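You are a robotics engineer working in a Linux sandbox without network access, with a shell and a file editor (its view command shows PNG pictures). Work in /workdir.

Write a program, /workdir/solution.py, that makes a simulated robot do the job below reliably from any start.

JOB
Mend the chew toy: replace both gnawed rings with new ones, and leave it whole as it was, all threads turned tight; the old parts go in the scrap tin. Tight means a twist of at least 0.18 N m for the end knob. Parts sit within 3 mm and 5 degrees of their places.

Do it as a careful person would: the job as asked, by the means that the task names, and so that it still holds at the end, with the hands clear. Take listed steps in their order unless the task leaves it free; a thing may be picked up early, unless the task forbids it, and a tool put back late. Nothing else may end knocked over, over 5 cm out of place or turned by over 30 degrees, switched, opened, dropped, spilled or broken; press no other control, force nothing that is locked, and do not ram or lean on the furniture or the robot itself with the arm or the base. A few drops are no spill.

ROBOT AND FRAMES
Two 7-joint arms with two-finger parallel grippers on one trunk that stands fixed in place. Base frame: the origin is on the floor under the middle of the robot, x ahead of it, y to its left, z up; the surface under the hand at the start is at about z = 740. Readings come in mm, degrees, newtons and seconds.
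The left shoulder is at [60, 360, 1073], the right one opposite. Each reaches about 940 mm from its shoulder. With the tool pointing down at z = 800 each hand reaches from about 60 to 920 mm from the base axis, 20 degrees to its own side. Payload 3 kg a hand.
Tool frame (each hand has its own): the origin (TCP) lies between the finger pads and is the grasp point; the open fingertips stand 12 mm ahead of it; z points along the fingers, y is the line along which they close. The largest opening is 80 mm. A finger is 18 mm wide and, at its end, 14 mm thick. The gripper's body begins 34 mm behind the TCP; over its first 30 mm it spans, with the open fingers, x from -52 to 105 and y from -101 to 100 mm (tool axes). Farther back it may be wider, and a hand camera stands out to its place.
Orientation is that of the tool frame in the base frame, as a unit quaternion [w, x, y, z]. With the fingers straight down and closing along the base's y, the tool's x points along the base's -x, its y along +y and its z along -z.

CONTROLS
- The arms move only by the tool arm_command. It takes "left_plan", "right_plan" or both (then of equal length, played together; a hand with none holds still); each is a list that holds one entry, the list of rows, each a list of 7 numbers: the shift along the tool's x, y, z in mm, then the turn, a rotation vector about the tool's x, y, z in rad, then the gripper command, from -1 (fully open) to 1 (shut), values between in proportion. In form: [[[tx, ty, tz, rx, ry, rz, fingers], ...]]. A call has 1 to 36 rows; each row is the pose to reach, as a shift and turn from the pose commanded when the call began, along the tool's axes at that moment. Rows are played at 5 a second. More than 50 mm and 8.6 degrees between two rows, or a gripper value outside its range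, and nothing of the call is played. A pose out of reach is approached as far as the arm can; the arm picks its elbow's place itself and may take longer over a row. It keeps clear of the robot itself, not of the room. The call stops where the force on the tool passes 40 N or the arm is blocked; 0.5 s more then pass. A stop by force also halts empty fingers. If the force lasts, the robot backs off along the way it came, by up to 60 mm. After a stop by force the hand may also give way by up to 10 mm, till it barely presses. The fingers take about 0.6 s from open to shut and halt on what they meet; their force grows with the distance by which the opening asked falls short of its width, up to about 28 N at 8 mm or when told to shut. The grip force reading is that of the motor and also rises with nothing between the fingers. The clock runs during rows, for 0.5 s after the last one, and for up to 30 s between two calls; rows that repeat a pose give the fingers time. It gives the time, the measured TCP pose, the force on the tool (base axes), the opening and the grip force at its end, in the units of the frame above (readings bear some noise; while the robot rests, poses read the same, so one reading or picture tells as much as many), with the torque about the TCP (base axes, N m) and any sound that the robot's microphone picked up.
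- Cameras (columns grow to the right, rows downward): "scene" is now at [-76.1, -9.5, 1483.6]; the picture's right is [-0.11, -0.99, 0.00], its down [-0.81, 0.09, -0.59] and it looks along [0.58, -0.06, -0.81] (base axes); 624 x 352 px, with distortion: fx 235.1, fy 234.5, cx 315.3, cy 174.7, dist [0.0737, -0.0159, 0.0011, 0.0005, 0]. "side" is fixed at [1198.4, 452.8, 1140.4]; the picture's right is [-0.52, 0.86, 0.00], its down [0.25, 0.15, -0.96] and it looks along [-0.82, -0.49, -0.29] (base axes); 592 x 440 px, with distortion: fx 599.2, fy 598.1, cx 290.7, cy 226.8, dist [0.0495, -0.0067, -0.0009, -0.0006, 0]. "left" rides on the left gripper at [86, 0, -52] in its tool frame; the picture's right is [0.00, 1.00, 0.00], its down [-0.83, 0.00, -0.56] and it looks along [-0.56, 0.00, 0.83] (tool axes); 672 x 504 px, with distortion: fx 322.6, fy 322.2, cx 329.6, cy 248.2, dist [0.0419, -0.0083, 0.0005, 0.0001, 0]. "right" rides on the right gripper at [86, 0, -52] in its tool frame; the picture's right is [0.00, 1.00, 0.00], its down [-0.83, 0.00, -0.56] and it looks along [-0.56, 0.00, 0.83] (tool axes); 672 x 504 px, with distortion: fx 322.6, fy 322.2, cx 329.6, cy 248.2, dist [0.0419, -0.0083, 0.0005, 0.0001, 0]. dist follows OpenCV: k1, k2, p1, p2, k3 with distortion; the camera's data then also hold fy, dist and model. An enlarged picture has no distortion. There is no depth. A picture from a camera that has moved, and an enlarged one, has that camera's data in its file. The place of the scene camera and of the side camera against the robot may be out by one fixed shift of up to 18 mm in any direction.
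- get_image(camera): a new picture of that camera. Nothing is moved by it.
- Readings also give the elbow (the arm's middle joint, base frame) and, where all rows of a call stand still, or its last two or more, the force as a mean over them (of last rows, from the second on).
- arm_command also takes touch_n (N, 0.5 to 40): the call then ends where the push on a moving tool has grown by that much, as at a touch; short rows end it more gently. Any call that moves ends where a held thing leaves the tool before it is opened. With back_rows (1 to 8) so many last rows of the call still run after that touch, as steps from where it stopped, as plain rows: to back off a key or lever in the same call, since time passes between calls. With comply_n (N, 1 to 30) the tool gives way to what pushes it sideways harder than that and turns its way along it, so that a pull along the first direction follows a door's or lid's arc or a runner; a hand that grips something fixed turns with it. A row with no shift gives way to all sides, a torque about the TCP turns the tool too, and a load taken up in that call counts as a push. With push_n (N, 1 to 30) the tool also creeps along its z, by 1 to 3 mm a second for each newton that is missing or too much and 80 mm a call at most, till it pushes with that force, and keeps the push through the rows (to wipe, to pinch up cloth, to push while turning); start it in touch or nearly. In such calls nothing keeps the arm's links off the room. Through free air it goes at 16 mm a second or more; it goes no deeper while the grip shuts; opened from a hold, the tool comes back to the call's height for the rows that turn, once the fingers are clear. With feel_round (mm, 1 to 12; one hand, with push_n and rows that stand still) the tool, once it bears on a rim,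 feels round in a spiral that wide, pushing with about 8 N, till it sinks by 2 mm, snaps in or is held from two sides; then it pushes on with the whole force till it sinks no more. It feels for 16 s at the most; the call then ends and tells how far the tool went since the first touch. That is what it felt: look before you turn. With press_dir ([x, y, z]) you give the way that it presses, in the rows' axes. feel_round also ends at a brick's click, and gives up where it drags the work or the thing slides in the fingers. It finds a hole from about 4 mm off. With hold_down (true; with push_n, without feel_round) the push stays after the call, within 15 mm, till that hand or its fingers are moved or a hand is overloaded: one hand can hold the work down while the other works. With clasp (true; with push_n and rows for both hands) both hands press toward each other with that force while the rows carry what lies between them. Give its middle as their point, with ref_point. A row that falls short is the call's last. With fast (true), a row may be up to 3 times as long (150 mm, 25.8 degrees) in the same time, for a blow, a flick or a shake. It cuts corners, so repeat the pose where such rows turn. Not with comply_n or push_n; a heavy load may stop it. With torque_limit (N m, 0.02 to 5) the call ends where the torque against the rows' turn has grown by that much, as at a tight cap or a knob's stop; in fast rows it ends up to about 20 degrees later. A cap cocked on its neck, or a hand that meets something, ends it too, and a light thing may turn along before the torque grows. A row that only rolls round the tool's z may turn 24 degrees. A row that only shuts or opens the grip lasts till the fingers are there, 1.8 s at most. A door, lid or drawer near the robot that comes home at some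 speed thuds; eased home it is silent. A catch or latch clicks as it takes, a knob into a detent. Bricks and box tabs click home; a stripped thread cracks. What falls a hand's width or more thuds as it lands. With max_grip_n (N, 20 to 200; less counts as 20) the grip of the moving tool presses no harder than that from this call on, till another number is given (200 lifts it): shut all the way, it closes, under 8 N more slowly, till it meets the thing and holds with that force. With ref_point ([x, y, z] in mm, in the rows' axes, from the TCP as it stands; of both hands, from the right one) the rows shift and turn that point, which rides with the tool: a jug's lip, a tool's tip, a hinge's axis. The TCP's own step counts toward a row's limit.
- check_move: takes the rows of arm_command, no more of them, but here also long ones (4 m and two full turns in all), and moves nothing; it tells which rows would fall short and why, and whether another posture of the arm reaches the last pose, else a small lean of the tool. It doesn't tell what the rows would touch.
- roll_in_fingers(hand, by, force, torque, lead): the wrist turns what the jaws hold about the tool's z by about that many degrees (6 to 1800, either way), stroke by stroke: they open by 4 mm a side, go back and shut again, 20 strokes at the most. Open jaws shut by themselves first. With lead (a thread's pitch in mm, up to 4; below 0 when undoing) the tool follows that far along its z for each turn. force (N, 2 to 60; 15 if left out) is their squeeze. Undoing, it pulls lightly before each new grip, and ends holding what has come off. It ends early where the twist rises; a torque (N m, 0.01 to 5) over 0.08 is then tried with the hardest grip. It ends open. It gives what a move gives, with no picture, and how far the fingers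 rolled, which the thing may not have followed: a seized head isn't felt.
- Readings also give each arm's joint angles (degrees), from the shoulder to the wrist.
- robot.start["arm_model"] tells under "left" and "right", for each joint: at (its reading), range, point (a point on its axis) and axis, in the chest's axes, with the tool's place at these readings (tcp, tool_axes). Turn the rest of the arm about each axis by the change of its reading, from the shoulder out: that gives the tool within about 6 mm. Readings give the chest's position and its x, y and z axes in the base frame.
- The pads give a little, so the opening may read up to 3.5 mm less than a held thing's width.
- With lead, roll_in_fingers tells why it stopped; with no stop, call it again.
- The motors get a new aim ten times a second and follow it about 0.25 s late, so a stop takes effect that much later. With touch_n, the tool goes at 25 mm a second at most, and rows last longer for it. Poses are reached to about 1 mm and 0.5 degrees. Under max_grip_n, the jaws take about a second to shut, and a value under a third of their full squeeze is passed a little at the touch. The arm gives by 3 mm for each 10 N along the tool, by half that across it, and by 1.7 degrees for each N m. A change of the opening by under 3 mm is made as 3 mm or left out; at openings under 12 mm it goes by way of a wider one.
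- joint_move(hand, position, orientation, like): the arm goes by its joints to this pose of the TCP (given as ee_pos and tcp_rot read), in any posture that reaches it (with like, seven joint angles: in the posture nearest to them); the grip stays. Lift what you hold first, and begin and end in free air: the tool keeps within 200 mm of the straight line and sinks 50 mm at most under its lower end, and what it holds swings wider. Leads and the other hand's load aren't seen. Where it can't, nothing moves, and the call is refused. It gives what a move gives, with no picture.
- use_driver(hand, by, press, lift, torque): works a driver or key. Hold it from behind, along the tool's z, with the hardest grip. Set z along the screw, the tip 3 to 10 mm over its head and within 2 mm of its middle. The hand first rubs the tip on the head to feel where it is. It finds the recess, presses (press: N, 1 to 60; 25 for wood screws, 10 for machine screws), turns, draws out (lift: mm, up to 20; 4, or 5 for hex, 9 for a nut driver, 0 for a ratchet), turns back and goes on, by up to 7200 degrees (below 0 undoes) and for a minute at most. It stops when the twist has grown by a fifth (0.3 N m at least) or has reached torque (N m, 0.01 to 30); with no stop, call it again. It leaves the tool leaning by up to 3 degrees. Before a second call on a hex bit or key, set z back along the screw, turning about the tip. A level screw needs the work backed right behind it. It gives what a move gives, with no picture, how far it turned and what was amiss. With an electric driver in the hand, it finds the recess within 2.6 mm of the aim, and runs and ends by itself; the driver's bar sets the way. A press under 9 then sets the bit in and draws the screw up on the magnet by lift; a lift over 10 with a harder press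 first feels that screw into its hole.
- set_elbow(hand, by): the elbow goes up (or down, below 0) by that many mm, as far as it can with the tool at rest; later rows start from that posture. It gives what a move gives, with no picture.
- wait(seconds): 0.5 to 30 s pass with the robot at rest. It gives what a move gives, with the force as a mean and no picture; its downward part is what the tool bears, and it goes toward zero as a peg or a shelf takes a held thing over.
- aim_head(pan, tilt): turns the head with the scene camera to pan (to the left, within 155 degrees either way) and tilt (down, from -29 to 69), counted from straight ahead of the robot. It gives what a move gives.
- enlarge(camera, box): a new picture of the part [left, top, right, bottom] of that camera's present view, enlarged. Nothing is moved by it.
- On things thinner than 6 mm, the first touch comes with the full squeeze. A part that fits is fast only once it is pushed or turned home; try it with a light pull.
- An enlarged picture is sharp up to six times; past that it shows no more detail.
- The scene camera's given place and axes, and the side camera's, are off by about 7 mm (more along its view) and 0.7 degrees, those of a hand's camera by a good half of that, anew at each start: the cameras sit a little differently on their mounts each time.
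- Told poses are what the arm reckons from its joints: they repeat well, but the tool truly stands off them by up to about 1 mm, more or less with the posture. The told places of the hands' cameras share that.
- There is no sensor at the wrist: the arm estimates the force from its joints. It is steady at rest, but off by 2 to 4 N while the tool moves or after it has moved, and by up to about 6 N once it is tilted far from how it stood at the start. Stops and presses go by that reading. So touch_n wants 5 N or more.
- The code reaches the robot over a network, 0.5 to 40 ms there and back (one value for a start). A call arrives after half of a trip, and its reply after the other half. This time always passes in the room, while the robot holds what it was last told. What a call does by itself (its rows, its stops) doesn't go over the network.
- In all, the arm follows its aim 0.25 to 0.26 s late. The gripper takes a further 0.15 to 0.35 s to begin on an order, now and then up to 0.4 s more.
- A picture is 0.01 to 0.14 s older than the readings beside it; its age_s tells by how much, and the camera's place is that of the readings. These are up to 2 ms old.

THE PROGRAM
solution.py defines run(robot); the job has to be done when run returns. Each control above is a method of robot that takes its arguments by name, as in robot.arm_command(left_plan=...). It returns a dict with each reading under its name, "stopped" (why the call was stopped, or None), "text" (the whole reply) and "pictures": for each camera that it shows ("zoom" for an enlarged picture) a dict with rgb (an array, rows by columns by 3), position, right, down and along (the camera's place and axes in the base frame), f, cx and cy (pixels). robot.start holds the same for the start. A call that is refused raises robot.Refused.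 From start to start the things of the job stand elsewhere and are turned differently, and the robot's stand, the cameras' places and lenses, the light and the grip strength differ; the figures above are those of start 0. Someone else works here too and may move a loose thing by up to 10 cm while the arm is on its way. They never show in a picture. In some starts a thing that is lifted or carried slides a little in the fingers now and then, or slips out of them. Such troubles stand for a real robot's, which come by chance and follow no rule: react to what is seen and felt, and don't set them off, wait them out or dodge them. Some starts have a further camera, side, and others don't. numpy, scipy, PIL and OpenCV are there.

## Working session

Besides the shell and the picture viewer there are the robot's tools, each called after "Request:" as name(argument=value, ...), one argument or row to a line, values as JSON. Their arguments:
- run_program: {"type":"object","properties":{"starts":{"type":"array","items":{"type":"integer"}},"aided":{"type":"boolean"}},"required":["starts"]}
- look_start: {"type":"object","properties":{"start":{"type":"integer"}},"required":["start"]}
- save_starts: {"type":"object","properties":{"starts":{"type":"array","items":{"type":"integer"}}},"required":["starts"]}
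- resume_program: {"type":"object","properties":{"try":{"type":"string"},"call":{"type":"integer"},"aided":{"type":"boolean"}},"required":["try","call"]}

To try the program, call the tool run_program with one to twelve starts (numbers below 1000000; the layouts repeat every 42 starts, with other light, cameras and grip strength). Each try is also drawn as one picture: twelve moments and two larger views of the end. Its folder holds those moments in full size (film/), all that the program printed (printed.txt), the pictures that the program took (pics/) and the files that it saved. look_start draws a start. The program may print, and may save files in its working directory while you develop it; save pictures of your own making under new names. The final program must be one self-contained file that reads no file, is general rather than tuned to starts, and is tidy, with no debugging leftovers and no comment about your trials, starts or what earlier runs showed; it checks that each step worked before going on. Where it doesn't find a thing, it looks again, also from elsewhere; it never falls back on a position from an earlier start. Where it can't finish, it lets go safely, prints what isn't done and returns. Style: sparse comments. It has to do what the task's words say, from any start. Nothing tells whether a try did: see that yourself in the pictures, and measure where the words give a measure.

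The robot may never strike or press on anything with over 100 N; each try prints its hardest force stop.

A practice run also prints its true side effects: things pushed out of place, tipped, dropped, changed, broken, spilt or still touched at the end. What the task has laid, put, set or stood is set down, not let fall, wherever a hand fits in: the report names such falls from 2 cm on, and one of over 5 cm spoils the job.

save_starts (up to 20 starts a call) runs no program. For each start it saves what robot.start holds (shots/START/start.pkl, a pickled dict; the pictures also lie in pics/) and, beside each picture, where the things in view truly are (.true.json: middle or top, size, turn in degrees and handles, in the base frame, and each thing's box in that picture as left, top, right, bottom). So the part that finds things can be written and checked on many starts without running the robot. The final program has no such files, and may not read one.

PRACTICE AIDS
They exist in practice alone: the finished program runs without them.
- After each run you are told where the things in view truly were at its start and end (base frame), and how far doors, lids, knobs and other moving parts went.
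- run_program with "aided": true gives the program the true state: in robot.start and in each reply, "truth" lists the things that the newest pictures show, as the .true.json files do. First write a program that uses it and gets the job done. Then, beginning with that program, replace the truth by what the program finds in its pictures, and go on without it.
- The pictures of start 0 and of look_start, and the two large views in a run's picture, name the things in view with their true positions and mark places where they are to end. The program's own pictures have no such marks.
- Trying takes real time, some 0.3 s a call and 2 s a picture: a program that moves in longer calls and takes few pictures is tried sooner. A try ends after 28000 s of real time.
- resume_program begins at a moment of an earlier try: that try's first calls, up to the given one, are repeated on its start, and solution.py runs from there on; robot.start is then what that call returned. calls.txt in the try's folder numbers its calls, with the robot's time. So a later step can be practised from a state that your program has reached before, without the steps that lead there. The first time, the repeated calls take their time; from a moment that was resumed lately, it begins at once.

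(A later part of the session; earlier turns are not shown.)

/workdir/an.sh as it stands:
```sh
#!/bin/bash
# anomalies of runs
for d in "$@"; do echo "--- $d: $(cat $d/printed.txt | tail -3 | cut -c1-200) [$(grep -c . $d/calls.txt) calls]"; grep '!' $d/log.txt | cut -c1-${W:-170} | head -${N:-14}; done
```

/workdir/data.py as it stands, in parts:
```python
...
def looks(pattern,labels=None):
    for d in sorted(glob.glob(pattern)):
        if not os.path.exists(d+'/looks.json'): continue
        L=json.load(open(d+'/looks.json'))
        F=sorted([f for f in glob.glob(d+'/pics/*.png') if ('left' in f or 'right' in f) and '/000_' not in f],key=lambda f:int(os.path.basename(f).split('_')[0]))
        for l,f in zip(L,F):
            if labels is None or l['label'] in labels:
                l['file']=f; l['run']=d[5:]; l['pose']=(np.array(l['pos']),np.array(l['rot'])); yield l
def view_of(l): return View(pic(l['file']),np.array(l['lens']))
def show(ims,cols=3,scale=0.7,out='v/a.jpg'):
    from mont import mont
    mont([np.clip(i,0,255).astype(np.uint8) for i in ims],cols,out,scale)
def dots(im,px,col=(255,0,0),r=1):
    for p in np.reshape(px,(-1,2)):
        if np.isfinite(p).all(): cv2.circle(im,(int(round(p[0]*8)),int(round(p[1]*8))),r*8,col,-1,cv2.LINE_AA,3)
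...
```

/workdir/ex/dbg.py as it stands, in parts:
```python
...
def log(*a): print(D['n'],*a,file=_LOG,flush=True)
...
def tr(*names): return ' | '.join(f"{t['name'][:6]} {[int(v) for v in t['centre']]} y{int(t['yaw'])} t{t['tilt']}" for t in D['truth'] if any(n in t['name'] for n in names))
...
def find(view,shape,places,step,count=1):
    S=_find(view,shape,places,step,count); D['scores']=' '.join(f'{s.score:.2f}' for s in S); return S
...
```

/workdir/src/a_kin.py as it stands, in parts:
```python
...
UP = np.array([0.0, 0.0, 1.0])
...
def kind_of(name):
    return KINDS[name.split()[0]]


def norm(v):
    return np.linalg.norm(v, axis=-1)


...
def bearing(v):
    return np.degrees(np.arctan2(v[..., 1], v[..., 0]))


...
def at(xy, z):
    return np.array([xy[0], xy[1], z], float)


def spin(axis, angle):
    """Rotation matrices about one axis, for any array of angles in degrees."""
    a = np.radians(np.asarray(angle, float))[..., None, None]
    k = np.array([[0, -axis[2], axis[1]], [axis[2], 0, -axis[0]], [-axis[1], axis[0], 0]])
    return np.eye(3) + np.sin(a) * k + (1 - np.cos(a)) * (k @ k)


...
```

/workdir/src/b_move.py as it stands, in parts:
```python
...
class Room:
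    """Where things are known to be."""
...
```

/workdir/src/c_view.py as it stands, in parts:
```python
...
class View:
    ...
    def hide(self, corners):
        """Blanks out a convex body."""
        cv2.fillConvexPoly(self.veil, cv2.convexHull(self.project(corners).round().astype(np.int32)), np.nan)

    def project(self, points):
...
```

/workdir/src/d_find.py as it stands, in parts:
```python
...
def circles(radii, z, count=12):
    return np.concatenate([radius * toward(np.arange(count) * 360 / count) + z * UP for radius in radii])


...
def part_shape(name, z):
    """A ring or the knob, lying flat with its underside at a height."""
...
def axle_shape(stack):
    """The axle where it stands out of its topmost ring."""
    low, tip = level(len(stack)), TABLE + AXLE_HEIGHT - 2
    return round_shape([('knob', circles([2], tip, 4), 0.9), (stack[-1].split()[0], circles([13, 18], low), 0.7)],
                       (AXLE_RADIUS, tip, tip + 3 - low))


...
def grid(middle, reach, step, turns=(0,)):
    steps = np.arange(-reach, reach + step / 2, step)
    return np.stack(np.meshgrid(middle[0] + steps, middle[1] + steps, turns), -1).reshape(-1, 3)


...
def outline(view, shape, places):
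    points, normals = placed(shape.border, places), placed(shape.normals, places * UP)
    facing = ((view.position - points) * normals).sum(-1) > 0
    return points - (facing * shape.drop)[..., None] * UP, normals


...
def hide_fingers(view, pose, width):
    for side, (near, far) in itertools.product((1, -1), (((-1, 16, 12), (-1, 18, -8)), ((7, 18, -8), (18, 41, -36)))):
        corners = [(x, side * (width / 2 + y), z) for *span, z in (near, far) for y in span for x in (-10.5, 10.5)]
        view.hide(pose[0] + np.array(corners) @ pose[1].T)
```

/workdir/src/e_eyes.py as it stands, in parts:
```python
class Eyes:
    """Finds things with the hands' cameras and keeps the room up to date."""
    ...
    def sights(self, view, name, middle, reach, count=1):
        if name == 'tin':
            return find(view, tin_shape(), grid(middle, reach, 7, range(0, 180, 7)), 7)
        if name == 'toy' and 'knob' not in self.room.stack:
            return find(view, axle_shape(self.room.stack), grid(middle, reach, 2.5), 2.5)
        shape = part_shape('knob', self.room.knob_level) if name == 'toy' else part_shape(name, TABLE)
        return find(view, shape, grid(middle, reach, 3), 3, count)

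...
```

```bash
cd /workdir && N=16 W=200 ./an.sh runs/042*; cat runs/042_start14/printed.txt
```

```text
--- runs/042_start10: The chew toy is mended. [424 calls]
--- runs/042_start11: The chew toy is mended. [490 calls]
250 !  # arm_command | stopped in row 6 (right hand): the force on the tool changed by as much as was asked; the commanded pose now lies on the row's line, as far along as the tool got | []
444 !  slide knob arm_command [-0.6  1.6 -2.9  0. ] [ 1.4 -1.3 -2.7  0. ]
--- runs/042_start12: The chew toy is mended. [515 calls]
206 !  note tin False 0.66  scrap  [319, -28, 751] y178 t0
228 !  no carry treat 1 40
230 !  slide treat 1 joint_move [ 2.6  0.6 -8.2  0. ] [ 1.8  0.7 -8.7  5. ]
231 !  slide treat 1 joint_move [ 1.8  0.7 -8.7  5. ] [ 2.6 -0.8 -8.5  0. ]
313 !  # arm_command | stopped in row 6 (left hand): the force on the tool changed by as much as was asked; the commanded pose now lies on the row's line, as far along as the tool got | []
--- runs/042_start14: The chew toy is mended. [496 calls]
141 !  moved scrap tin [582.0, -60.0, 751.0] [567.0, -64.0, 751.0] arm_command ['bring', 'park', 'approach', 'carry']
141 !  # arm_command | stopped in row 5 (left hand): the held thing left the tool; the commanded pose is now the measured one | ['heard: thud']
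141 !! TROUBLE in carry : the part left the fingers < carry play check_load
144 !  note knob False 0.38  end kn [692, 144, 755] y-104 t0
146 !  tops knob False  chew t [692, -37, 797] y169 t0 end kn [692, 144, 755] y-104 t0
175 !! TROUBLE in approach : the tin does not stay put < approach spot
195 !  # arm_command | stopped in row 19 (left hand): the held thing left the tool; the commanded pose is now the measured one | []
195 !! TROUBLE in carry : the part left the fingers < carry play check_load
253 !  # arm_command | stopped in row 6 (left hand): the force on the tool changed by as much as was asked; the commanded pose now lies on the row's line, as far along as the tool got | []
--- runs/042_start15: The chew toy is mended. [465 calls]
158 !  slide gnawed 2 arm_command [ 2.9 -0.8 -9.8  0. ] [-0.  -0.7 -9.7 12. ]
159 !! TROUBLE in approach : the tin does not stay put < approach spot
161 !! TROUBLE in approach : the tin does not stay put < approach spot
197 !  slide gnawed 1 arm_command [ 3.8 -0.1 -9.   0. ] [ 0.7 -0.4 -9.5 12. ]
276 !  slide nub 2 arm_command [ 2.1  0.4 -8.9  0. ] [ 2.4  0.2 -7.9  9. ]
276 !  # arm_command | stopped in row 6 (left hand): the force on the tool changed by as much as was asked; the commanded pose now lies on the row's line, as far along as the tool got | []
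300 !  slide nub 2 arm_command [ 1.   0.6 -8.9  0. ] [ 1.4  0.6 -8.9  5. ]
--- runs/042_start16: The chew toy is mended. [480 calls]
9 !  posture off by 18 [ -8.3   1.1  30.7 108.8  24.1  75.   75.1] [9.4, 1.2, 12.9, 108.4, 24.0, 75.4, 75.0]
247 !  no carry spacer 31
--- runs/042_start8: The chew toy is mended. [443 calls]
226 !  no carry spacer 31
--- runs/042_start9: The chew toy is mended. [558 calls]
226 !  slide spacer arm_command [ 2.8 -0.  -8.9  0. ] [ 3.   0.5 -8.3 11. ]
226 !  # arm_command | stopped in row 5 (left hand): the force on the tool changed by as much as was asked; the commanded pose now lies on the row's line, as far along as the tool got | []
229 !  # arm_command | stopped in row 8 (left hand): the held thing left the tool; the commanded pose is now the measured one | []
229 !! TROUBLE in carry : the part left the fingers < carry play check_load
244 !  slide spacer arm_command [ 2.4  0.1 -9.4  0. ] [ 2.7 -0.5 -9.5  7. ]
244 !  # arm_command | stopped in row 8 (left hand): the force on the tool changed by as much as was asked; the commanded pose now lies on the row's line, as far along as the tool got | []
251 !  slide spacer arm_command [ 3.2 -0.5 -9.8  7. ] [ 2.7 -0.2 -9.4  2. ]
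265 !  slide spacer arm_command [ 2.7 -0.3 -9.2  1. ] [ 4.   0.  -7.1 33. ]
265 !  # arm_command | stopped in row 7 (left hand): the force on the tool changed by as much as was asked; the commanded pose now lies on the row's line, as far along as the tool got | []
272 !  slide spacer arm_command [ 3.8  0.1 -6.9 32. ] [ 2.8  0.6 -6.7 12. ]
288 !  # arm_command | stopped in row 5 (left hand): the force on the tool changed by as much as was asked; the commanded pose now lies on the row's line, as far along as the tool got | []
313 !  # arm_command | stopped in row 5 (left hand): the force on the tool changed by as much as was asked; the commanded pose now lies on the row's line, as far along as the tool got | []
334 !  slide spacer arm_command [ 3.2  0.4 -9.   0. ] [ 2.7  0.1 -8.5  4. ]
334 !  # arm_command | stopped in row 6 (left hand): the force on the tool changed by as much as was asked; the commanded pose now lies on the row's line, as far along as the tool got | []
The chew toy is mended.
```

```bash
cd /workdir && for s in 9 11 12 14 15; do echo "--- $s"; grep -E "note toy|held|stopped in row|tops" runs/042_start$s/log.txt | cut -c1-190 | tail -32; done
```

```text
--- 9
221    note toy True 1.00 [539.2 -67.4   0. ] chew t [538, -68, 797] y168 t0
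222    held [ 0.1 -0.6  0. ] 0.86 [565.7 -20.6 867.5] spacer [566, -20, 875] y-172 t0
226 !  # arm_command | stopped in row 5 (left hand): the force on the tool changed by as much as was asked; the commanded pose now lies on the row's line, as far along as the tool got | []
229 !  # arm_command | stopped in row 8 (left hand): the held thing left the tool; the commanded pose is now the measured one | []
241    note toy True 1.00 [540.1 -67.3   0. ] chew t [539, -68, 797] y168 t0
242    held [-0.1 -1.2  0. ] 0.81 [574.  -25.5 867.7] spacer [574, -25, 874] y175 t0
244 !  # arm_command | stopped in row 8 (left hand): the force on the tool changed by as much as was asked; the commanded pose now lies on the row's line, as far along as the tool got | []
262    note toy True 1.00 [541.4 -65.6   0. ] chew t [541, -66, 797] y169 t0
263    held [-0.6 -1.9  0. ] 0.83 [575.5 -24.6 868.3] spacer [576, -25, 875] y-153 t1
265 !  # arm_command | stopped in row 7 (left hand): the force on the tool changed by as much as was asked; the commanded pose now lies on the row's line, as far along as the tool got | []
283    note toy True 1.00 [540.3 -66.1   0. ] chew t [539, -67, 797] y170 t0
284    held [-0.5 -1.6  0. ] 0.88 [576.6 -23.5 868.2] spacer [577, -24, 876] y-115 t0
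288 !  # arm_command | stopped in row 5 (left hand): the force on the tool changed by as much as was asked; the commanded pose now lies on the row's line, as far along as the tool got | []
308    note toy True 1.00 [541.1 -65.1   0. ] chew t [540, -66, 797] y170 t0
309    held [-1.1 -1.9  0. ] 0.87 [576.2 -24.3 867.8] spacer [576, -25, 875] y-85 t0
313 !  # arm_command | stopped in row 5 (left hand): the force on the tool changed by as much as was asked; the commanded pose now lies on the row's line, as far along as the tool got | []
331    note toy True 1.00 [541.9 -65.3   0. ] chew t [541, -66, 797] y170 t0
332    held [ 0.2 -0.8  0. ] 0.87 [576.6 -23.2 868.5] spacer [577, -24, 875] y-55 t0
334 !  # arm_command | stopped in row 6 (left hand): the force on the tool changed by as much as was asked; the commanded pose now lies on the row's line, as far along as the tool got | []
354    note toy True 1.00 [542.  -64.7   0. ] chew t [541, -65, 797] y170 t0
355    held [-0.4 -0.5  0. ] 0.87 [577.1 -23.6 867.4] spacer [577, -24, 874] y-25 t1
361    tops spacer True 1.00 chew t [542, -65, 797] y170 t0 spacer [543, -65, 805] y-25 t0
378    note toy True 1.00 [542.4 -64.2   0. ] chew t [542, -65, 797] y170 t0
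379    held [-0.  1.  0.] 0.86 [551.2  -9.9 868.3] new tr [542, -65, 791] y-144 t0 | new tr [552, -9, 874] y-179 t0
386    tops treat 2 True 1.00 chew t [543, -64, 797] y170 t0 new tr [543, -64, 791] y-144 t0 | new tr [543, -63, 819] y-179 t0
400    note toy True 1.00 [544.  -63.2   0. ] chew t [543, -64, 797] y170 t0
401    held [ 0.  -0.7  0. ] 0.86 [577.9 -22.  868.5] nub ri [543, -64, 777] y170 t0 | nub ri [578, -22, 875] y-172 t0
407    tops nub 2 True 1.00 chew t [544, -63, 797] y170 t0 nub ri [544, -63, 777] y170 t0 | nub ri [544, -63, 833] y-172 t0
418    note toy True 1.00 [543.2 -63.8   0. ] chew t [544, -63, 797] y170 t0
436    note toy True 1.00 [543.2 -63.5   0. ] chew t [543, -63, 797] y166 t0
524    note toy True 1.00 0.00 [543.5 -64.9   0. ] chew t [543, -64, 797] y110 t0
554    note toy True 1.00 [543. -65.   0.] chew t [544, -65, 797] y162 t0
--- 11
23    note toy True 1.00 0.25 0.24 [ 643.2 -198.3    0. ] chew t [643, -197, 797] y155 t0
146    note toy True 1.00 [ 642.8 -197.2    0. ] chew t [643, -198, 797] y162 t0
163    note toy True 1.00 [ 643.  -197.5    0. ] chew t [643, -198, 797] y162 t0
180    note toy True 1.00 [ 643.  -197.5    0. ] chew t [643, -198, 797] y162 t0
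198    note toy True 1.00 [ 642.9 -197.9    0. ] chew t [643, -198, 797] y162 t0
227    note toy True 1.00 [ 643.3 -199.3    0. ] chew t [642, -198, 797] y162 t0
228    held [-1.5  1.   0. ] 0.88 [ 670.5 -245.8  867.6] new tr [841, -105, 747] y-102 t0 | new tr [669, -244, 876] y-61 t0
234    tops treat 1 True 1.00 chew t [644, -199, 797] y162 t0 new tr [841, -105, 747] y-102 t0 | new tr [644, -199, 791] y-61 t0
247    note toy True 1.00 [ 643.7 -200.     0. ] chew t [644, -199, 797] y162 t0
248    held [ 0.7 -0.5  0. ] 0.90 [ 591.4 -180.6  867.3] spacer [590, -180, 874] y172 t0
250 !  # arm_command | stopped in row 6 (right hand): the force on the tool changed by as much as was asked; the commanded pose now lies on the row's line, as far along as the tool got | []
268    note toy True 1.00 [ 643.  -198.7    0. ] chew t [642, -199, 797] y162 t0
269    held [-0.1 -0.7  0. ] 0.90 [ 662.7 -147.9  868.4] spacer [662, -148, 875] y102 t0
277    tops spacer True 1.00 chew t [643, -198, 797] y162 t0 spacer [643, -197, 805] y102 t0
289    note toy True 1.00 [ 643.2 -197.1    0. ] chew t [643, -198, 797] y162 t0
290    held [ 0.1 -0.5  0. ] 0.89 [ 652.  -144.1  867.9] new tr [652, -144, 876] y-162 t0 | new tr [643, -198, 791] y-61 t0
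298    tops treat 2 True 1.00 chew t [643, -197, 797] y162 t0 new tr [643, -197, 819] y-162 t0 | new tr [643, -197, 791] y-61 t0
312    note toy True 1.00 [ 643.1 -196.3    0. ] chew t [643, -197, 797] y162 t0
313    held [-0.2  0.2  0. ] 0.82 [ 662.1 -145.   868.2] nub ri [643, -197, 777] y162 t0 | nub ri [662, -144, 876] y162 t0
319    tops nub 2 True 1.00 chew t [643, -196, 797] y162 t0 nub ri [643, -196, 777] y162 t0 | nub ri [643, -195, 833] y162 t0
334    note toy True 1.00 [ 644.  -197.1    0. ] chew t [643, -196, 797] y162 t0
353    note toy True 1.00 [ 644. -197.    0.] chew t [644, -196, 797] y162 t0
454    note toy True 1.00 [ 643.4 -197.1    0. ] chew t [642, -196, 797] y103 t0
488    note toy True 1.00 [ 643.3 -197.3    0. ] chew t [643, -197, 797] y155 t0
--- 12
21    note toy True 1.00 [688.1 -87.5   0. ] chew t [687, -88, 797] y-161 t0
143    note toy True 1.00 [689.1 -87.2   0. ] chew t [688, -88, 797] y-151 t0
161    note toy True 1.00 [689.9 -87.2   0. ] chew t [689, -88, 797] y-151 t0
179    note toy True 1.00 [690.3 -87.3   0. ] chew t [690, -88, 797] y-151 t0
197    note toy True 1.00 [690.3 -87.1   0. ] chew t [690, -88, 797] y-151 t0
254    note toy True 1.00 [690.7 -86.3   0. ] chew t [690, -88, 797] y-151 t0
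255    held [0.2 0.1 0. ] 0.86 [654.7 -44.9 868.3] new tr [500, -24, 747] y-49 t0 | new tr [654, -44, 875] y-23 t0
261    tops treat 1 True 1.00 chew t [690, -86, 797] y-151 t0 new tr [500, -24, 747] y-49 t0 | new tr [689, -86, 791] y-22 t0
270    note toy True 1.00 [689.4 -86.2   0. ] chew t [690, -86, 797] y-151 t0
271    held [-0.   0.3  0. ] 0.87 [655.1 -44.5 868.7] spacer [654, -44, 875] y-121 t0
279    tops spacer True 1.00 chew t [688, -86, 797] y-151 t0 spacer [688, -86, 805] y-121 t0
290    note toy True 1.00 [688.1 -86.3   0. ] chew t [688, -86, 797] y-151 t0
291    held [ 0.2 -1.2  0. ] 0.88 [661.8 -38.  868.1] new tr [661, -39, 875] y31 t0 | new tr [688, -86, 791] y-22 t0
299    tops treat 2 True 1.00 chew t [687, -85, 797] y-150 t0 new tr [687, -85, 819] y31 t0 | new tr [687, -85, 791] y-22 t0
310    note toy True 1.00 [688.2 -84.3   0. ] chew t [687, -85, 797] y-150 t0
311    held [-0.8 -0.4  0. ] 0.88 [707.5 -34.4 868.1] nub ri [687, -85, 777] y-150 t0 | nub ri [707, -35, 875] y-151 t0
313 !  # arm_command | stopped in row 6 (left hand): the force on the tool changed by as much as was asked; the commanded pose now lies on the row's line, as far along as the tool got | []
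331    note toy True 1.00 [688.2 -83.2   0. ] chew t [688, -84, 797] y-150 t0
332    held [0.5 0.1 0. ] 0.88 [652.2 -42.5 868. ] nub ri [688, -84, 777] y-150 t0 | nub ri [652, -43, 875] y-101 t1
338    tops nub 2 True 1.00 chew t [688, -84, 797] y-150 t0 nub ri [688, -84, 777] y-150 t0 | nub ri [688, -83, 833] y-101 t0
351    note toy True 1.00 [688.  -83.7   0. ] chew t [688, -84, 797] y-150 t0
373    note toy True 1.00 [688.9 -82.5   0. ] chew t [688, -84, 797] y-151 t0
484    note toy True 1.00 [689.6 -83.1   0. ] chew t [689, -83, 797] y156 t0
513    note toy True 1.00 [689.9 -83.8   0. ] chew t [690, -83, 797] y-150 t0
--- 14
20    note toy True 1.00 [691.  -36.8   0. ] chew t [690, -37, 797] y159 t0
141 !  # arm_command | stopped in row 5 (left hand): the held thing left the tool; the commanded pose is now the measured one | ['heard: thud']
146 !  tops knob False  chew t [692, -37, 797] y169 t0 end kn [692, 144, 755] y-104 t0
150    note toy True 1.00 [692.  -35.8   0. ] chew t [692, -37, 797] y169 t0
166    note toy True 1.00 [692.1 -37.2   0. ] chew t [693, -37, 797] y169 t0
187    note toy True 1.00 [692.7 -36.6   0. ] chew t [693, -37, 797] y169 t0
195 !  # arm_command | stopped in row 19 (left hand): the held thing left the tool; the commanded pose is now the measured one | []
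202    note toy True 1.00 [691.9 -38.9   0. ] chew t [693, -38, 797] y169 t0
230    note toy True 1.00 [692.  -38.2   0. ] chew t [692, -39, 797] y169 t0
231    held [-0.9 -0.4  0. ] 0.87 [711.1  12.8 867.4] new tr [775, 133, 747] y-66 t0 | new tr [711, 13, 874] y145 t0
239    tops treat 1 True 1.00 chew t [693, -38, 797] y169 t0 new tr [775, 133, 747] y-66 t0 | new tr [693, -38, 791] y145 t0
249    note toy True 1.00 [691.9 -37.9   0. ] chew t [693, -38, 797] y169 t0
250    held [ 0.1 -1.5  0. ] 0.84 [672.5  13.1 867.6] spacer [673, 13, 875] y-174 t0
253 !  # arm_command | stopped in row 6 (left hand): the force on the tool changed by as much as was asked; the commanded pose now lies on the row's line, as far along as the tool got | []
272    note toy True 1.00 [692.7 -37.9   0. ] chew t [693, -38, 797] y169 t0
273    held [ 0.1 -1.8  0. ] 0.81 [682.1  16.1 867.9] spacer [683, 16, 875] y-115 t0
280    tops spacer True 1.00 chew t [693, -36, 797] y169 t0 spacer [693, -36, 805] y-115 t0
290    note toy True 1.00 [693.2 -35.3   0. ] chew t [693, -36, 797] y169 t0
291    held [-1.  -0.7  0. ] 0.88 [720.4   9.4 868.1] new tr [720, 10, 875] y-76 t0 | new tr [693, -37, 791] y145 t0
299    tops treat 2 True 1.00 chew t [693, -36, 797] y169 t0 new tr [694, -36, 819] y-76 t0 | new tr [694, -36, 791] y145 t0
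312    note toy True 1.00 [692.9 -35.8   0. ] chew t [693, -36, 797] y169 t0
313    held [-0.1 -0.6  0. ] 0.82 [674.5  16.5 867.5] nub ri [693, -37, 777] y168 t0 | nub ri [675, 17, 875] y179 t0
320    tops nub 2 True 1.00 chew t [693, -35, 797] y169 t0 nub ri [693, -36, 777] y168 t0 | nub ri [693, -34, 833] y179 t0
329    note toy True 1.00 [692.4 -35.3   0. ] chew t [693, -35, 797] y169 t0
350    note toy True 1.00 [692.4 -35.4   0. ] chew t [693, -35, 797] y168 t0
461    note toy True 0.99 [693.4 -34.3   0. ] chew t [692, -35, 797] y113 t0
494    note toy True 1.00 [693.5 -35.    0. ] chew t [693, -35, 797] y165 t0
--- 15
20    note toy True 1.00 [499.9  90.5   0. ] chew t [500, 91, 797] y-146 t0
132    note toy True 1.00 [500.9  89.4   0. ] chew t [502, 90, 797] y-125 t0
151    note toy True 1.00 [500.6  89.2   0. ] chew t [502, 90, 797] y-125 t0
173    note toy True 1.00 [500.5  89.    0. ] chew t [501, 90, 797] y-125 t0
190    note toy True 1.00 [500.8  89.    0. ] chew t [502, 90, 797] y-125 t0
216    note toy True 1.00 [500.7  89.7   0. ] chew t [501, 90, 797] y-125 t0
217    held [ 0.1 -0.   0. ] 0.87 [552.6 107.6 867.9] new tr [830, 353, 747] y18 t0 | new tr [554, 108, 875] y154 t0
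225    tops treat 1 True 1.00 chew t [501, 90, 797] y-125 t0 new tr [830, 353, 747] y18 t0 | new tr [502, 90, 791] y154 t0
237    note toy True 1.00 [500.5  89.8   0. ] chew t [501, 90, 797] y-125 t0
238    held [0.1 0.6 0. ] 0.91 [490.9  35.  868.4] spacer [492, 35, 875] y-115 t0
245    tops spacer True 1.00 chew t [501, 89, 797] y-125 t0 spacer [501, 89, 805] y-115 t0
256    note toy True 1.00 [500.4  88.7   0. ] chew t [501, 89, 797] y-125 t0
257    held [-0.6 -0.5  0. ] 0.87 [551.9 108.9 867.7] new tr [553, 110, 874] y148 t0 | new tr [501, 90, 791] y154 t0
265    tops treat 2 True 1.00 chew t [501, 89, 797] y-125 t0 new tr [502, 89, 819] y148 t0 | new tr [502, 90, 791] y154 t0
273    note toy True 1.00 [500.9  89.    0. ] chew t [501, 89, 797] y-125 t0
274    held [-0.1 -0.2  0. ] 0.89 [527.9 136.  868.3] nub ri [501, 90, 777] y-124 t0 | nub ri [529, 137, 876] y-55 t0
276 !  # arm_command | stopped in row 6 (left hand): the force on the tool changed by as much as was asked; the commanded pose now lies on the row's line, as far along as the tool got | []
295    note toy True 1.00 [502.1  89.1   0. ] chew t [502, 89, 797] y-124 t0
296    held [0.6 0.  0. ] 0.90 [527.9 137.1 867.9] nub ri [502, 90, 777] y-124 t0 | nub ri [529, 138, 875] y-14 t0
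304    tops nub 2 True 1.00 chew t [502, 90, 797] y-124 t0 nub ri [502, 90, 777] y-124 t0 | nub ri [502, 90, 833] y-15 t0
314    note toy True 1.00 [500.8  88.8   0. ] chew t [502, 90, 797] y-124 t0
334    note toy True 1.00 [499.9  88.2   0. ] chew t [501, 89, 797] y-124 t0
434    note toy True 0.98 [500.6  89.1   0. ] chew t [500, 89, 797] y179 t0
463    note toy True 1.00 [501.6  89.2   0. ] chew t [501, 89, 797] y-127 t0
```

```bash
cd /workdir && cat t_close.py; cat t_cal.py | head -60
```

```text
"""replays the close looks of runs: score and error against the truth"""
exec(open('data.py').read())
import collections
NAMES={'end kn':'knob','nub ri':'nub','spacer':'spacer','new tr':'treat','gnawed':'gnawed'}
E_=Eyes(None,Room()); R=collections.defaultdict(list)
for l in looks(sys.argv[1]):
    if l['label'] not in('spot','park','tops_axle','look_down','recover'): continue
    v=view_of(l); hide_fingers(v,l['pose'],l['width'])
    if l['part']:
        k=kind_of(l['part']); v.hide(l['pose'][0]+spin(UP,bearing(l['pose'][1][:,0]))@k.hold+np.concatenate([circles([k.radius+3],z) for z in(0,k.height)]))
    E_.room.stack=l['stack']
    for t in l['truth']:
        c=np.array(t['centre'],float); name=NAMES.get(t['name'][:6])
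        if 'axle' in t['name'] and l['label']!='tops_axle' and l['label']!='recover': name='toy'; top=at(c,level(len(l['stack'])))
        elif name and c[2]<756.5 and (name!='gnawed' or c[2]<749): top=c+7*UP
        else: continue
        if np.isnan(v.sample(top+circles([0,15,30],0),v.shades)).any(): continue
        S=E_.sights(v,name,c+[1.1,0.7,0],120,3)
        good=[s for s in S if norm(s.place[:2]-c[:2])<6]
        others=[s.score for s in S if all(norm(s.place[:2]-np.array(u['centre'][:2]))>6 for u in l['truth'] if u['name'][:6]==t['name'][:6])]
        key=(name if name!='toy' else 'toy/'+l['stack'][-1].split()[0],'far' if l['label']=='look_down' else 'near')
        sc=good[0].score if good else 0; err=norm(good[0].place[:2]-c[:2]) if good else np.nan
        R[key].append((sc,err,max(others,default=0)))
        if sc<0.8 or max(others,default=0)>0.6: print(l['run'],l['n'],l['label'],key,f'{sc:.2f} {err:.1f}',np.round(others,2),os.path.basename(l['file']))
for k,a in sorted(R.items()):
    a=np.array(a); print(k,len(a),'score',np.percentile(a[:,0],[0,10,50]),'err',np.nanpercentile(a[:,1],[50,90,100]),'false',a[:,2].max().round(2))
exec(open('data.py').read())
def near(l,key,p):
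    T=[t for t in l['truth'] if key in t['name']]
    return np.array(min(T,key=lambda t:norm(np.array(t['centre'])-p))['centre']) if T else None
O=[]
for l in looks(sys.argv[1],('spot','knob','axle','held','survey')):
    v=view_of(l); p,R=l['pose']; hide_fingers(v,l['pose'],l['width']); lab=l['label']
    jobs=[]
    for t in l['truth']:
        k={'new':'treat','nub':'nub','spacer':'spacer','end':'knob'}.get(t['name'].split()[0]); c=np.array(t['centre'])
        if k and (c[2]<756 or (k=='knob' and c[2]<856 and p[2]>890)) and not t['tilt']:
            z=c[2]-kind_of(k).height/2; jobs.append((k,part_shape(k,z),c+UP*(4 if k!='knob' else 0)))
    if lab=='axle' and abs(R[2,2])<0.95:
        c=near(l,'axle',p); lo=770+14*len(l['stack']); jobs.append(('axle',axle_shape(l['stack'][-1],lo,854),at(c,(lo+852)/2)))
    if lab=='held':
        c=near(l,'ring',p); jobs.append(('held',part_shape(l['name'],c[2]-7),c+6*UP))
    for k,sh,c in jobs:
        S=find(v,sh,grid(c,12,2),2)
        if S and S[0].score>0.93 and np.isfinite(v.sample(outline(v,sh,S[0].place)[0],v.veil)).mean()>0.85:
            O.append(dict(run=l['run'],hand=l['hand'],n=l['n'],k=k,lab=lab,c=c,px=v.project(at(S[0].place,c[2])),pic={k:x for k,x in v.picture.items() if k!='rgb'}|{'rgb':np.zeros((2,2,3))},lens=np.array(l['lens']),e=(S[0].place-c)[:2]@spin(UP,bearing(R[:,0]))[:2,:2]))
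pickle.dump(O,open('/tmp/O.pkl','wb'))
```

```bash
cd /workdir && cat > t_thread.py <<'E'
exec(open('data.py').read())
E_=Eyes(None,Room()); prev=None; A=[]
for l in looks(sys.argv[1]):
    if l['label']=='ring_offset' and prev and prev['label']=='spot':
        h=bearing(l['pose'][1][:,0]); F=spin(UP,h); k=kind_of(l['part']); under=l['pose'][0]+F@k.hold
        v=view_of(prev); hide_fingers(v,l['pose'],l['width']); v.hide(under+np.concatenate([circles([k.radius+3],z) for z in(0,k.height)]))
        ax=np.array([t['centre'] for t in l['truth'] if 'axle' in t['name']][0]); t=min(l['truth'],key=lambda t:norm(t['centre']-under)); rg=np.array(t['centre'])
        E_.room.stack=l['stack']; S=E_.sights(v,'toy',ax+[.4,.7,0],20)[0]
        v=view_of(l); hide_fingers(v,l['pose'],l['width'])
        Rg=find(v,part_shape(l['part'],under[2]),grid(under,12,1.5),1.5)
        if not Rg: continue
        ea=at(S.place-ax,0)@F; er=at(Rg[0].place-rg,0)@F; tr=(rg-7*UP-under)@F
        lines=[x for x in open('runs/'+l['run']+'/log.txt') if 0<int(x.split()[0])-l['n']<7 and 'stopped in' in x]
        A.append(np.r_[ea[:2],er[:2],(ea-er)[:2],tr])
        print(l['run'],l['n'],l['hand'][0],l['part'][:5],'h',round(h),'axle err',ea[:2].round(1),'ring err',er[:2].round(1),'rel',(ea-er)[:2].round(1),'true hold',tr.round(1),'tilt',t['tilt'],'BLOCK' if lines else '')
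    prev=l
A=np.array(A); print(A.mean(0),A.std(0))
E
python3 t_thread.py 'runs/04[12]*'
```

```text
041_start19 228 l treat h -100 axle err [-2.1  0.8] ring err [ 0.8 -0.2] rel [-2.9  1. ] true hold [0.3 0.2 0.3] tilt 0 BLOCK
041_start19 254 l treat h -40 axle err [-1.7  0.5] ring err [0.1 0.5] rel [-1.8  0.1] true hold [0.6 0.  1.1] tilt 0 
041_start19 276 l space h 50 axle err [-1.5  0.5] ring err [ 0.3 -0.1] rel [-1.9  0.5] true hold [ 0.6  0.2 -0.2] tilt 0 
041_start19 294 l treat h 41 axle err [-0.7  0. ] ring err [0.6 0.4] rel [-1.3 -0.4] true hold [-0.1 -0.3 -0.4] tilt 0 
041_start19 309 l nub 2 h 50 axle err [-1.9  0.2] ring err [-0. -0.] rel [-1.8  0.3] true hold [ 1.2  0.6 -0.5] tilt 0 
041_start2 220 l treat h -120 axle err [-0.9 -0.4] ring err [ 0.5 -0.7] rel [-1.4  0.3] true hold [ 0.6  0.4 -0.7] tilt 0 
041_start2 238 l space h -100 axle err [-0.6 -0.2] ring err [ 1.  -0.5] rel [-1.5  0.3] true hold [0.  0.6 1.2] tilt 0 
041_start2 262 r treat h 110 axle err [-1.9 -0.2] ring err [0.8 0.5] rel [-2.7 -0.8] true hold [ 0.8 -0.4  0.7] tilt 0 
041_start2 284 l nub 2 h -120 axle err [-1.4 -0.5] ring err [ 0.5 -0.4] rel [-1.8 -0.1] true hold [ 0.1  0.8 -0.2] tilt 0 
041_start36 244 l treat h 70 axle err [-0.8 -0.7] ring err [ 0.7 -0.6] rel [-1.5 -0.1] true hold [-0.2  0.   0.5] tilt 0 
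041_start36 262 l space h 50 axle err [-1.2  0.6] ring err [ 1.5 -0.2] rel [-2.7  0.8] true hold [-0.4  0.3  1.2] tilt 0 
041_start36 282 l treat h 100 axle err [-0.7  0.6] ring err [0.5 0.9] rel [-1.2 -0.3] true hold [ 0.2 -0.6  0.1] tilt 1 
041_start36 303 l nub 2 h -91 axle err [-0.4  0.1] ring err [ 1.9 -0.2] rel [-2.3  0.3] true hold [-1.4  0.2 -1. ] tilt 0 
042_start10 202 l treat h 90 axle err [-0.6  0.6] ring err [-0.2  0.1] rel [-0.4  0.5] true hold [0.7 0.2 0.3] tilt 0 
042_start10 223 l space h -140 axle err [-1.2 -0.2] ring err [ 1.1 -0.2] rel [-2.2  0. ] true hold [-0.2  0.1 -0.4] tilt 0 
042_start10 243 l treat h -140 axle err [-0.8 -0.1] ring err [0.4 0.3] rel [-1.1 -0.4] true hold [-0.3 -0.5 -0.3] tilt 0 
042_start10 262 l nub 2 h -60 axle err [-0.1 -0.7] ring err [ 1.  -0.4] rel [-1.  -0.3] true hold [-0.6  0.3  0.4] tilt 0 
042_start11 228 r treat h 119 axle err [-1.7 -0.5] ring err [-0.7  0.4] rel [-0.9 -0.8] true hold [2.3 0.4 1.4] tilt 0 
042_start11 248 r space h -20 axle err [ 0.1 -1. ] ring err [ 2.4 -0.4] rel [-2.3 -0.7] true hold [-1.5  0.1 -0.3] tilt 0 BLOCK
042_start11 269 r space h -110 axle err [-0.6  0.8] ring err [0.4 0.7] rel [-0.9  0. ] true hold [ 0.3 -0.6 -0.4] tilt 0 
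042_start11 290 r treat h -100 axle err [-1.  0.] ring err [0.6 0.2] rel [-1.6 -0.2] true hold [-0.1 -0.   1.1] tilt 0 
042_start11 313 l nub 2 h -110 axle err [-0.7 -0.1] ring err [0.8 0.1] rel [-1.5 -0.3] true hold [-0.9 -0.4  0.8] tilt 0 
042_start12 255 l treat h -50 axle err [-0.8  1.5] ring err [1.2 0.1] rel [-2.   1.4] true hold [-1.2  0.  -0.3] tilt 0 
042_start12 271 l space h -50 axle err [-0.3 -0.5] ring err [0.9 0.7] rel [-1.1 -1.3] true hold [-1.1 -0.6 -0.7] tilt 0 
042_start12 291 l treat h -60 axle err [ 0.3 -0.1] ring err [0.7 0.8] rel [-0.4 -0.8] true hold [ 0.5 -1.2 -0.1] tilt 0 
042_start12 311 l nub 2 h -110 axle err [-1.   0.9] ring err [-0.1 -0.4] rel [-1.   1.3] true hold [ 0.7 -0.2 -0.1] tilt 0 BLOCK
042_start12 332 l nub 2 h -50 axle err [-0.4  0.7] ring err [0. 1.] rel [-0.4 -0.2] true hold [ 0.2 -0.5  0. ] tilt 1 
042_start14 231 l treat h -110 axle err [-0.8 -0.2] ring err [ 0.9 -0.6] rel [-1.7  0.4] true hold [-0.2 -0.1 -0.4] tilt 0 
042_start14 250 l space h -70 axle err [-0.6 -1. ] ring err [ 1.2 -0.8] rel [-1.9 -0.1] true hold [0.2 0.4 0.4] tilt 0 BLOCK
042_start14 273 l space h -80 axle err [-0.5 -0.3] ring err [ 1.5 -1.1] rel [-2.   0.8] true hold [0.3 0.8 0.1] tilt 0 
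042_start14 291 l treat h -120 axle err [-0.7 -0.2] ring err [1.4 0.1] rel [-2.2 -0.3] true hold [-0.3 -0.6 -0.1] tilt 0 
042_start14 313 l nub 2 h -69 axle err [-0.2 -0.1] ring err [ 0.8 -1. ] rel [-1.1  1. ] true hold [-0.3  0.7  0.5] tilt 0 
042_start15 217 l treat h -160 axle err [0.4 0.2] ring err [ 1.4 -0. ] rel [-1.   0.2] true hold [-1.5  0.1  0.1] tilt 0 
042_start15 238 l space h 80 axle err [-0.3  0.6] ring err [0.4 1.1] rel [-0.7 -0.5] true hold [ 0.2 -1.  -0.4] tilt 0 
042_start15 257 l treat h -159 axle err [0.8 0. ] ring err [2.1 0.9] rel [-1.4 -0.8] true hold [-1.4 -0.6 -0.7] tilt 0 
042_start15 274 l nub 2 h -120 axle err [ 0.  -0.1] ring err [ 1.6 -0.5] rel [-1.6  0.4] true hold [-1.4  0.4  0.7] tilt 0 BLOCK
042_start15 296 l nub 2 h -120 axle err [-0.1  0. ] ring err [ 1. -0.] rel [-1.2  0. ] true hold [-1.3  0.5  0.1] tilt 0 
042_start16 231 r treat h 120 axle err [ 0.1 -0.2] ring err [0.8 0.2] rel [-0.7 -0.4] true hold [-0.3 -0.2  0.8] tilt 0 
042_start16 250 r space h -60 axle err [-1.1  0.2] ring err [-0.   0.5] rel [-1.1 -0.3] true hold [ 0.3 -0.4 -0.1] tilt 0 
042_start16 268 r treat h -30 axle err [-1.   0.4] ring err [0.1 0.4] rel [-1.1 -0. ] true hold [ 0.2 -0.6  0.3] tilt 0 
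042_start16 291 l nub 2 h -60 axle err [-1.   0.8] ring err [0.6 0.1] rel [-1.6  0.7] true hold [ 0.5  0.1 -1.3] tilt 0 
042_start8 210 l treat h -140 axle err [-2.1 -0.1] ring err [ 0.3 -0.7] rel [-2.4  0.7] true hold [ 0.1  0.8 -0.5] tilt 0 
042_start8 229 l space h 30 axle err [-1.3  1.1] ring err [0.9 0.5] rel [-2.1  0.6] true hold [-0.1 -0.5 -0.8] tilt 0 
042_start8 251 r treat h 70 axle err [-1.9 -0.1] ring err [-0.2  0.8] rel [-1.7 -0.9] true hold [ 0.9 -0.4 -0.4] tilt 1 
042_start8 272 r nub 2 h 120 axle err [-2.2  0.7] ring err [-0.4  0.1] rel [-1.8  0.7] true hold [ 0.8 -0.1  0.4] tilt 0 
042_start9 207 l treat h -120 axle err [-0.9  0.7] ring err [ 0.9 -0.1] rel [-1.7  0.8] true hold [-0.2  0.5 -0.3] tilt 0 
042_start9 222 l space h -120 axle err [-1.1  0.7] ring err [1.1 0.5] rel [-2.3  0.3] true hold [-0.7 -0.   0.5] tilt 0 BLOCK
042_start9 242 l space h -130 axle err [-1.3  0.5] ring err [1.4 1. ] rel [-2.7 -0.5] true hold [-0.4 -0.3 -0.7] tilt 0 BLOCK
042_start9 263 l space h -130 axle err [-0.6  0.1] ring err [1.9 0.1] rel [-2.5 -0.1] true hold [-0.   0.7 -0.3] tilt 1 BLOCK
042_start9 284 l space h -130 axle err [-1.5  0.4] ring err [ 1.5 -0. ] rel [-3.   0.4] true hold [0.1 0.6 0.8] tilt 0 BLOCK
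042_start9 309 l space h -130 axle err [-1.3  0.3] ring err [1.5 0. ] rel [-2.8  0.3] true hold [0.6 0.3 0.2] tilt 0 BLOCK
042_start9 332 l space h -130 axle err [-1.1  0.1] ring err [ 0.1 -0.1] rel [-1.2  0.3] true hold [ 0.3  0.8 -0.5] tilt 0 BLOCK
042_start9 355 l space h -130 axle err [-0.9  0.6] ring err [ 0.3 -0.2] rel [-1.1  0.8] true hold [ 0.4  0.2 -0.4] tilt 1 
042_start9 379 r treat h -100 axle err [-0.8  0.3] ring err [-0.  -0.9] rel [-0.8  1.2] true hold [-1.   0.7 -1.3] tilt 0 
042_start9 401 l nub 2 h -130 axle err [-1.3  0.2] ring err [0.6 0.3] rel [-1.9 -0.1] true hold [-0.1  0.1 -0.5] tilt 0 
[-0.88  0.16  0.75  0.05 -1.62  0.1  -0.05  0.04 -0.01] [0.65 0.51 0.65 0.53 0.66 0.59 0.75 0.49 0.62]
```

```bash
cd /workdir && cat > t.py <<'E'
exec(open('data.py').read())
ims=[]
for l in looks('runs/042_start9',('ring_offset',)):
    if l['n'] not in(207,242,401): continue
    v=view_of(l); h=bearing(l['pose'][1][:,0]); F=spin(UP,h); k=kind_of(l['part']); under=l['pose'][0]+F@k.hold
    ax=np.array([t['centre'] for t in l['truth'] if 'axle' in t['name']][0]); t=min(l['truth'],key=lambda t:norm(t['centre']-under)); rg=np.array(t['centre'])
    im=cv2.resize(v.rgb,None,fx=2,fy=2,interpolation=cv2.INTER_CUBIC)
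    hide_fingers(v,l['pose'],l['width'])
    sh=part_shape(l['part'],under[2]); Rg=find(v,sh,grid(under,12,1.5),1.5)
    dots(im,2*v.project(outline(v,sh,at(under,0))[0])+.5,(255,0,0),2); dots(im,2*v.project(outline(v,sh,Rg[0].place)[0])+.5,(0,255,0),2)
    sh=axle_shape(l['stack']); S=find(v,sh,grid(ax,12,2.5),2.5)
    dots(im,2*v.project(outline(v,sh,S[0].place)[0])+.5,(0,255,0),1)
    ims.append(im[200:,330:1000])
show(ims,3,1)
E
python3 t.py
```

```text
(no output)
```

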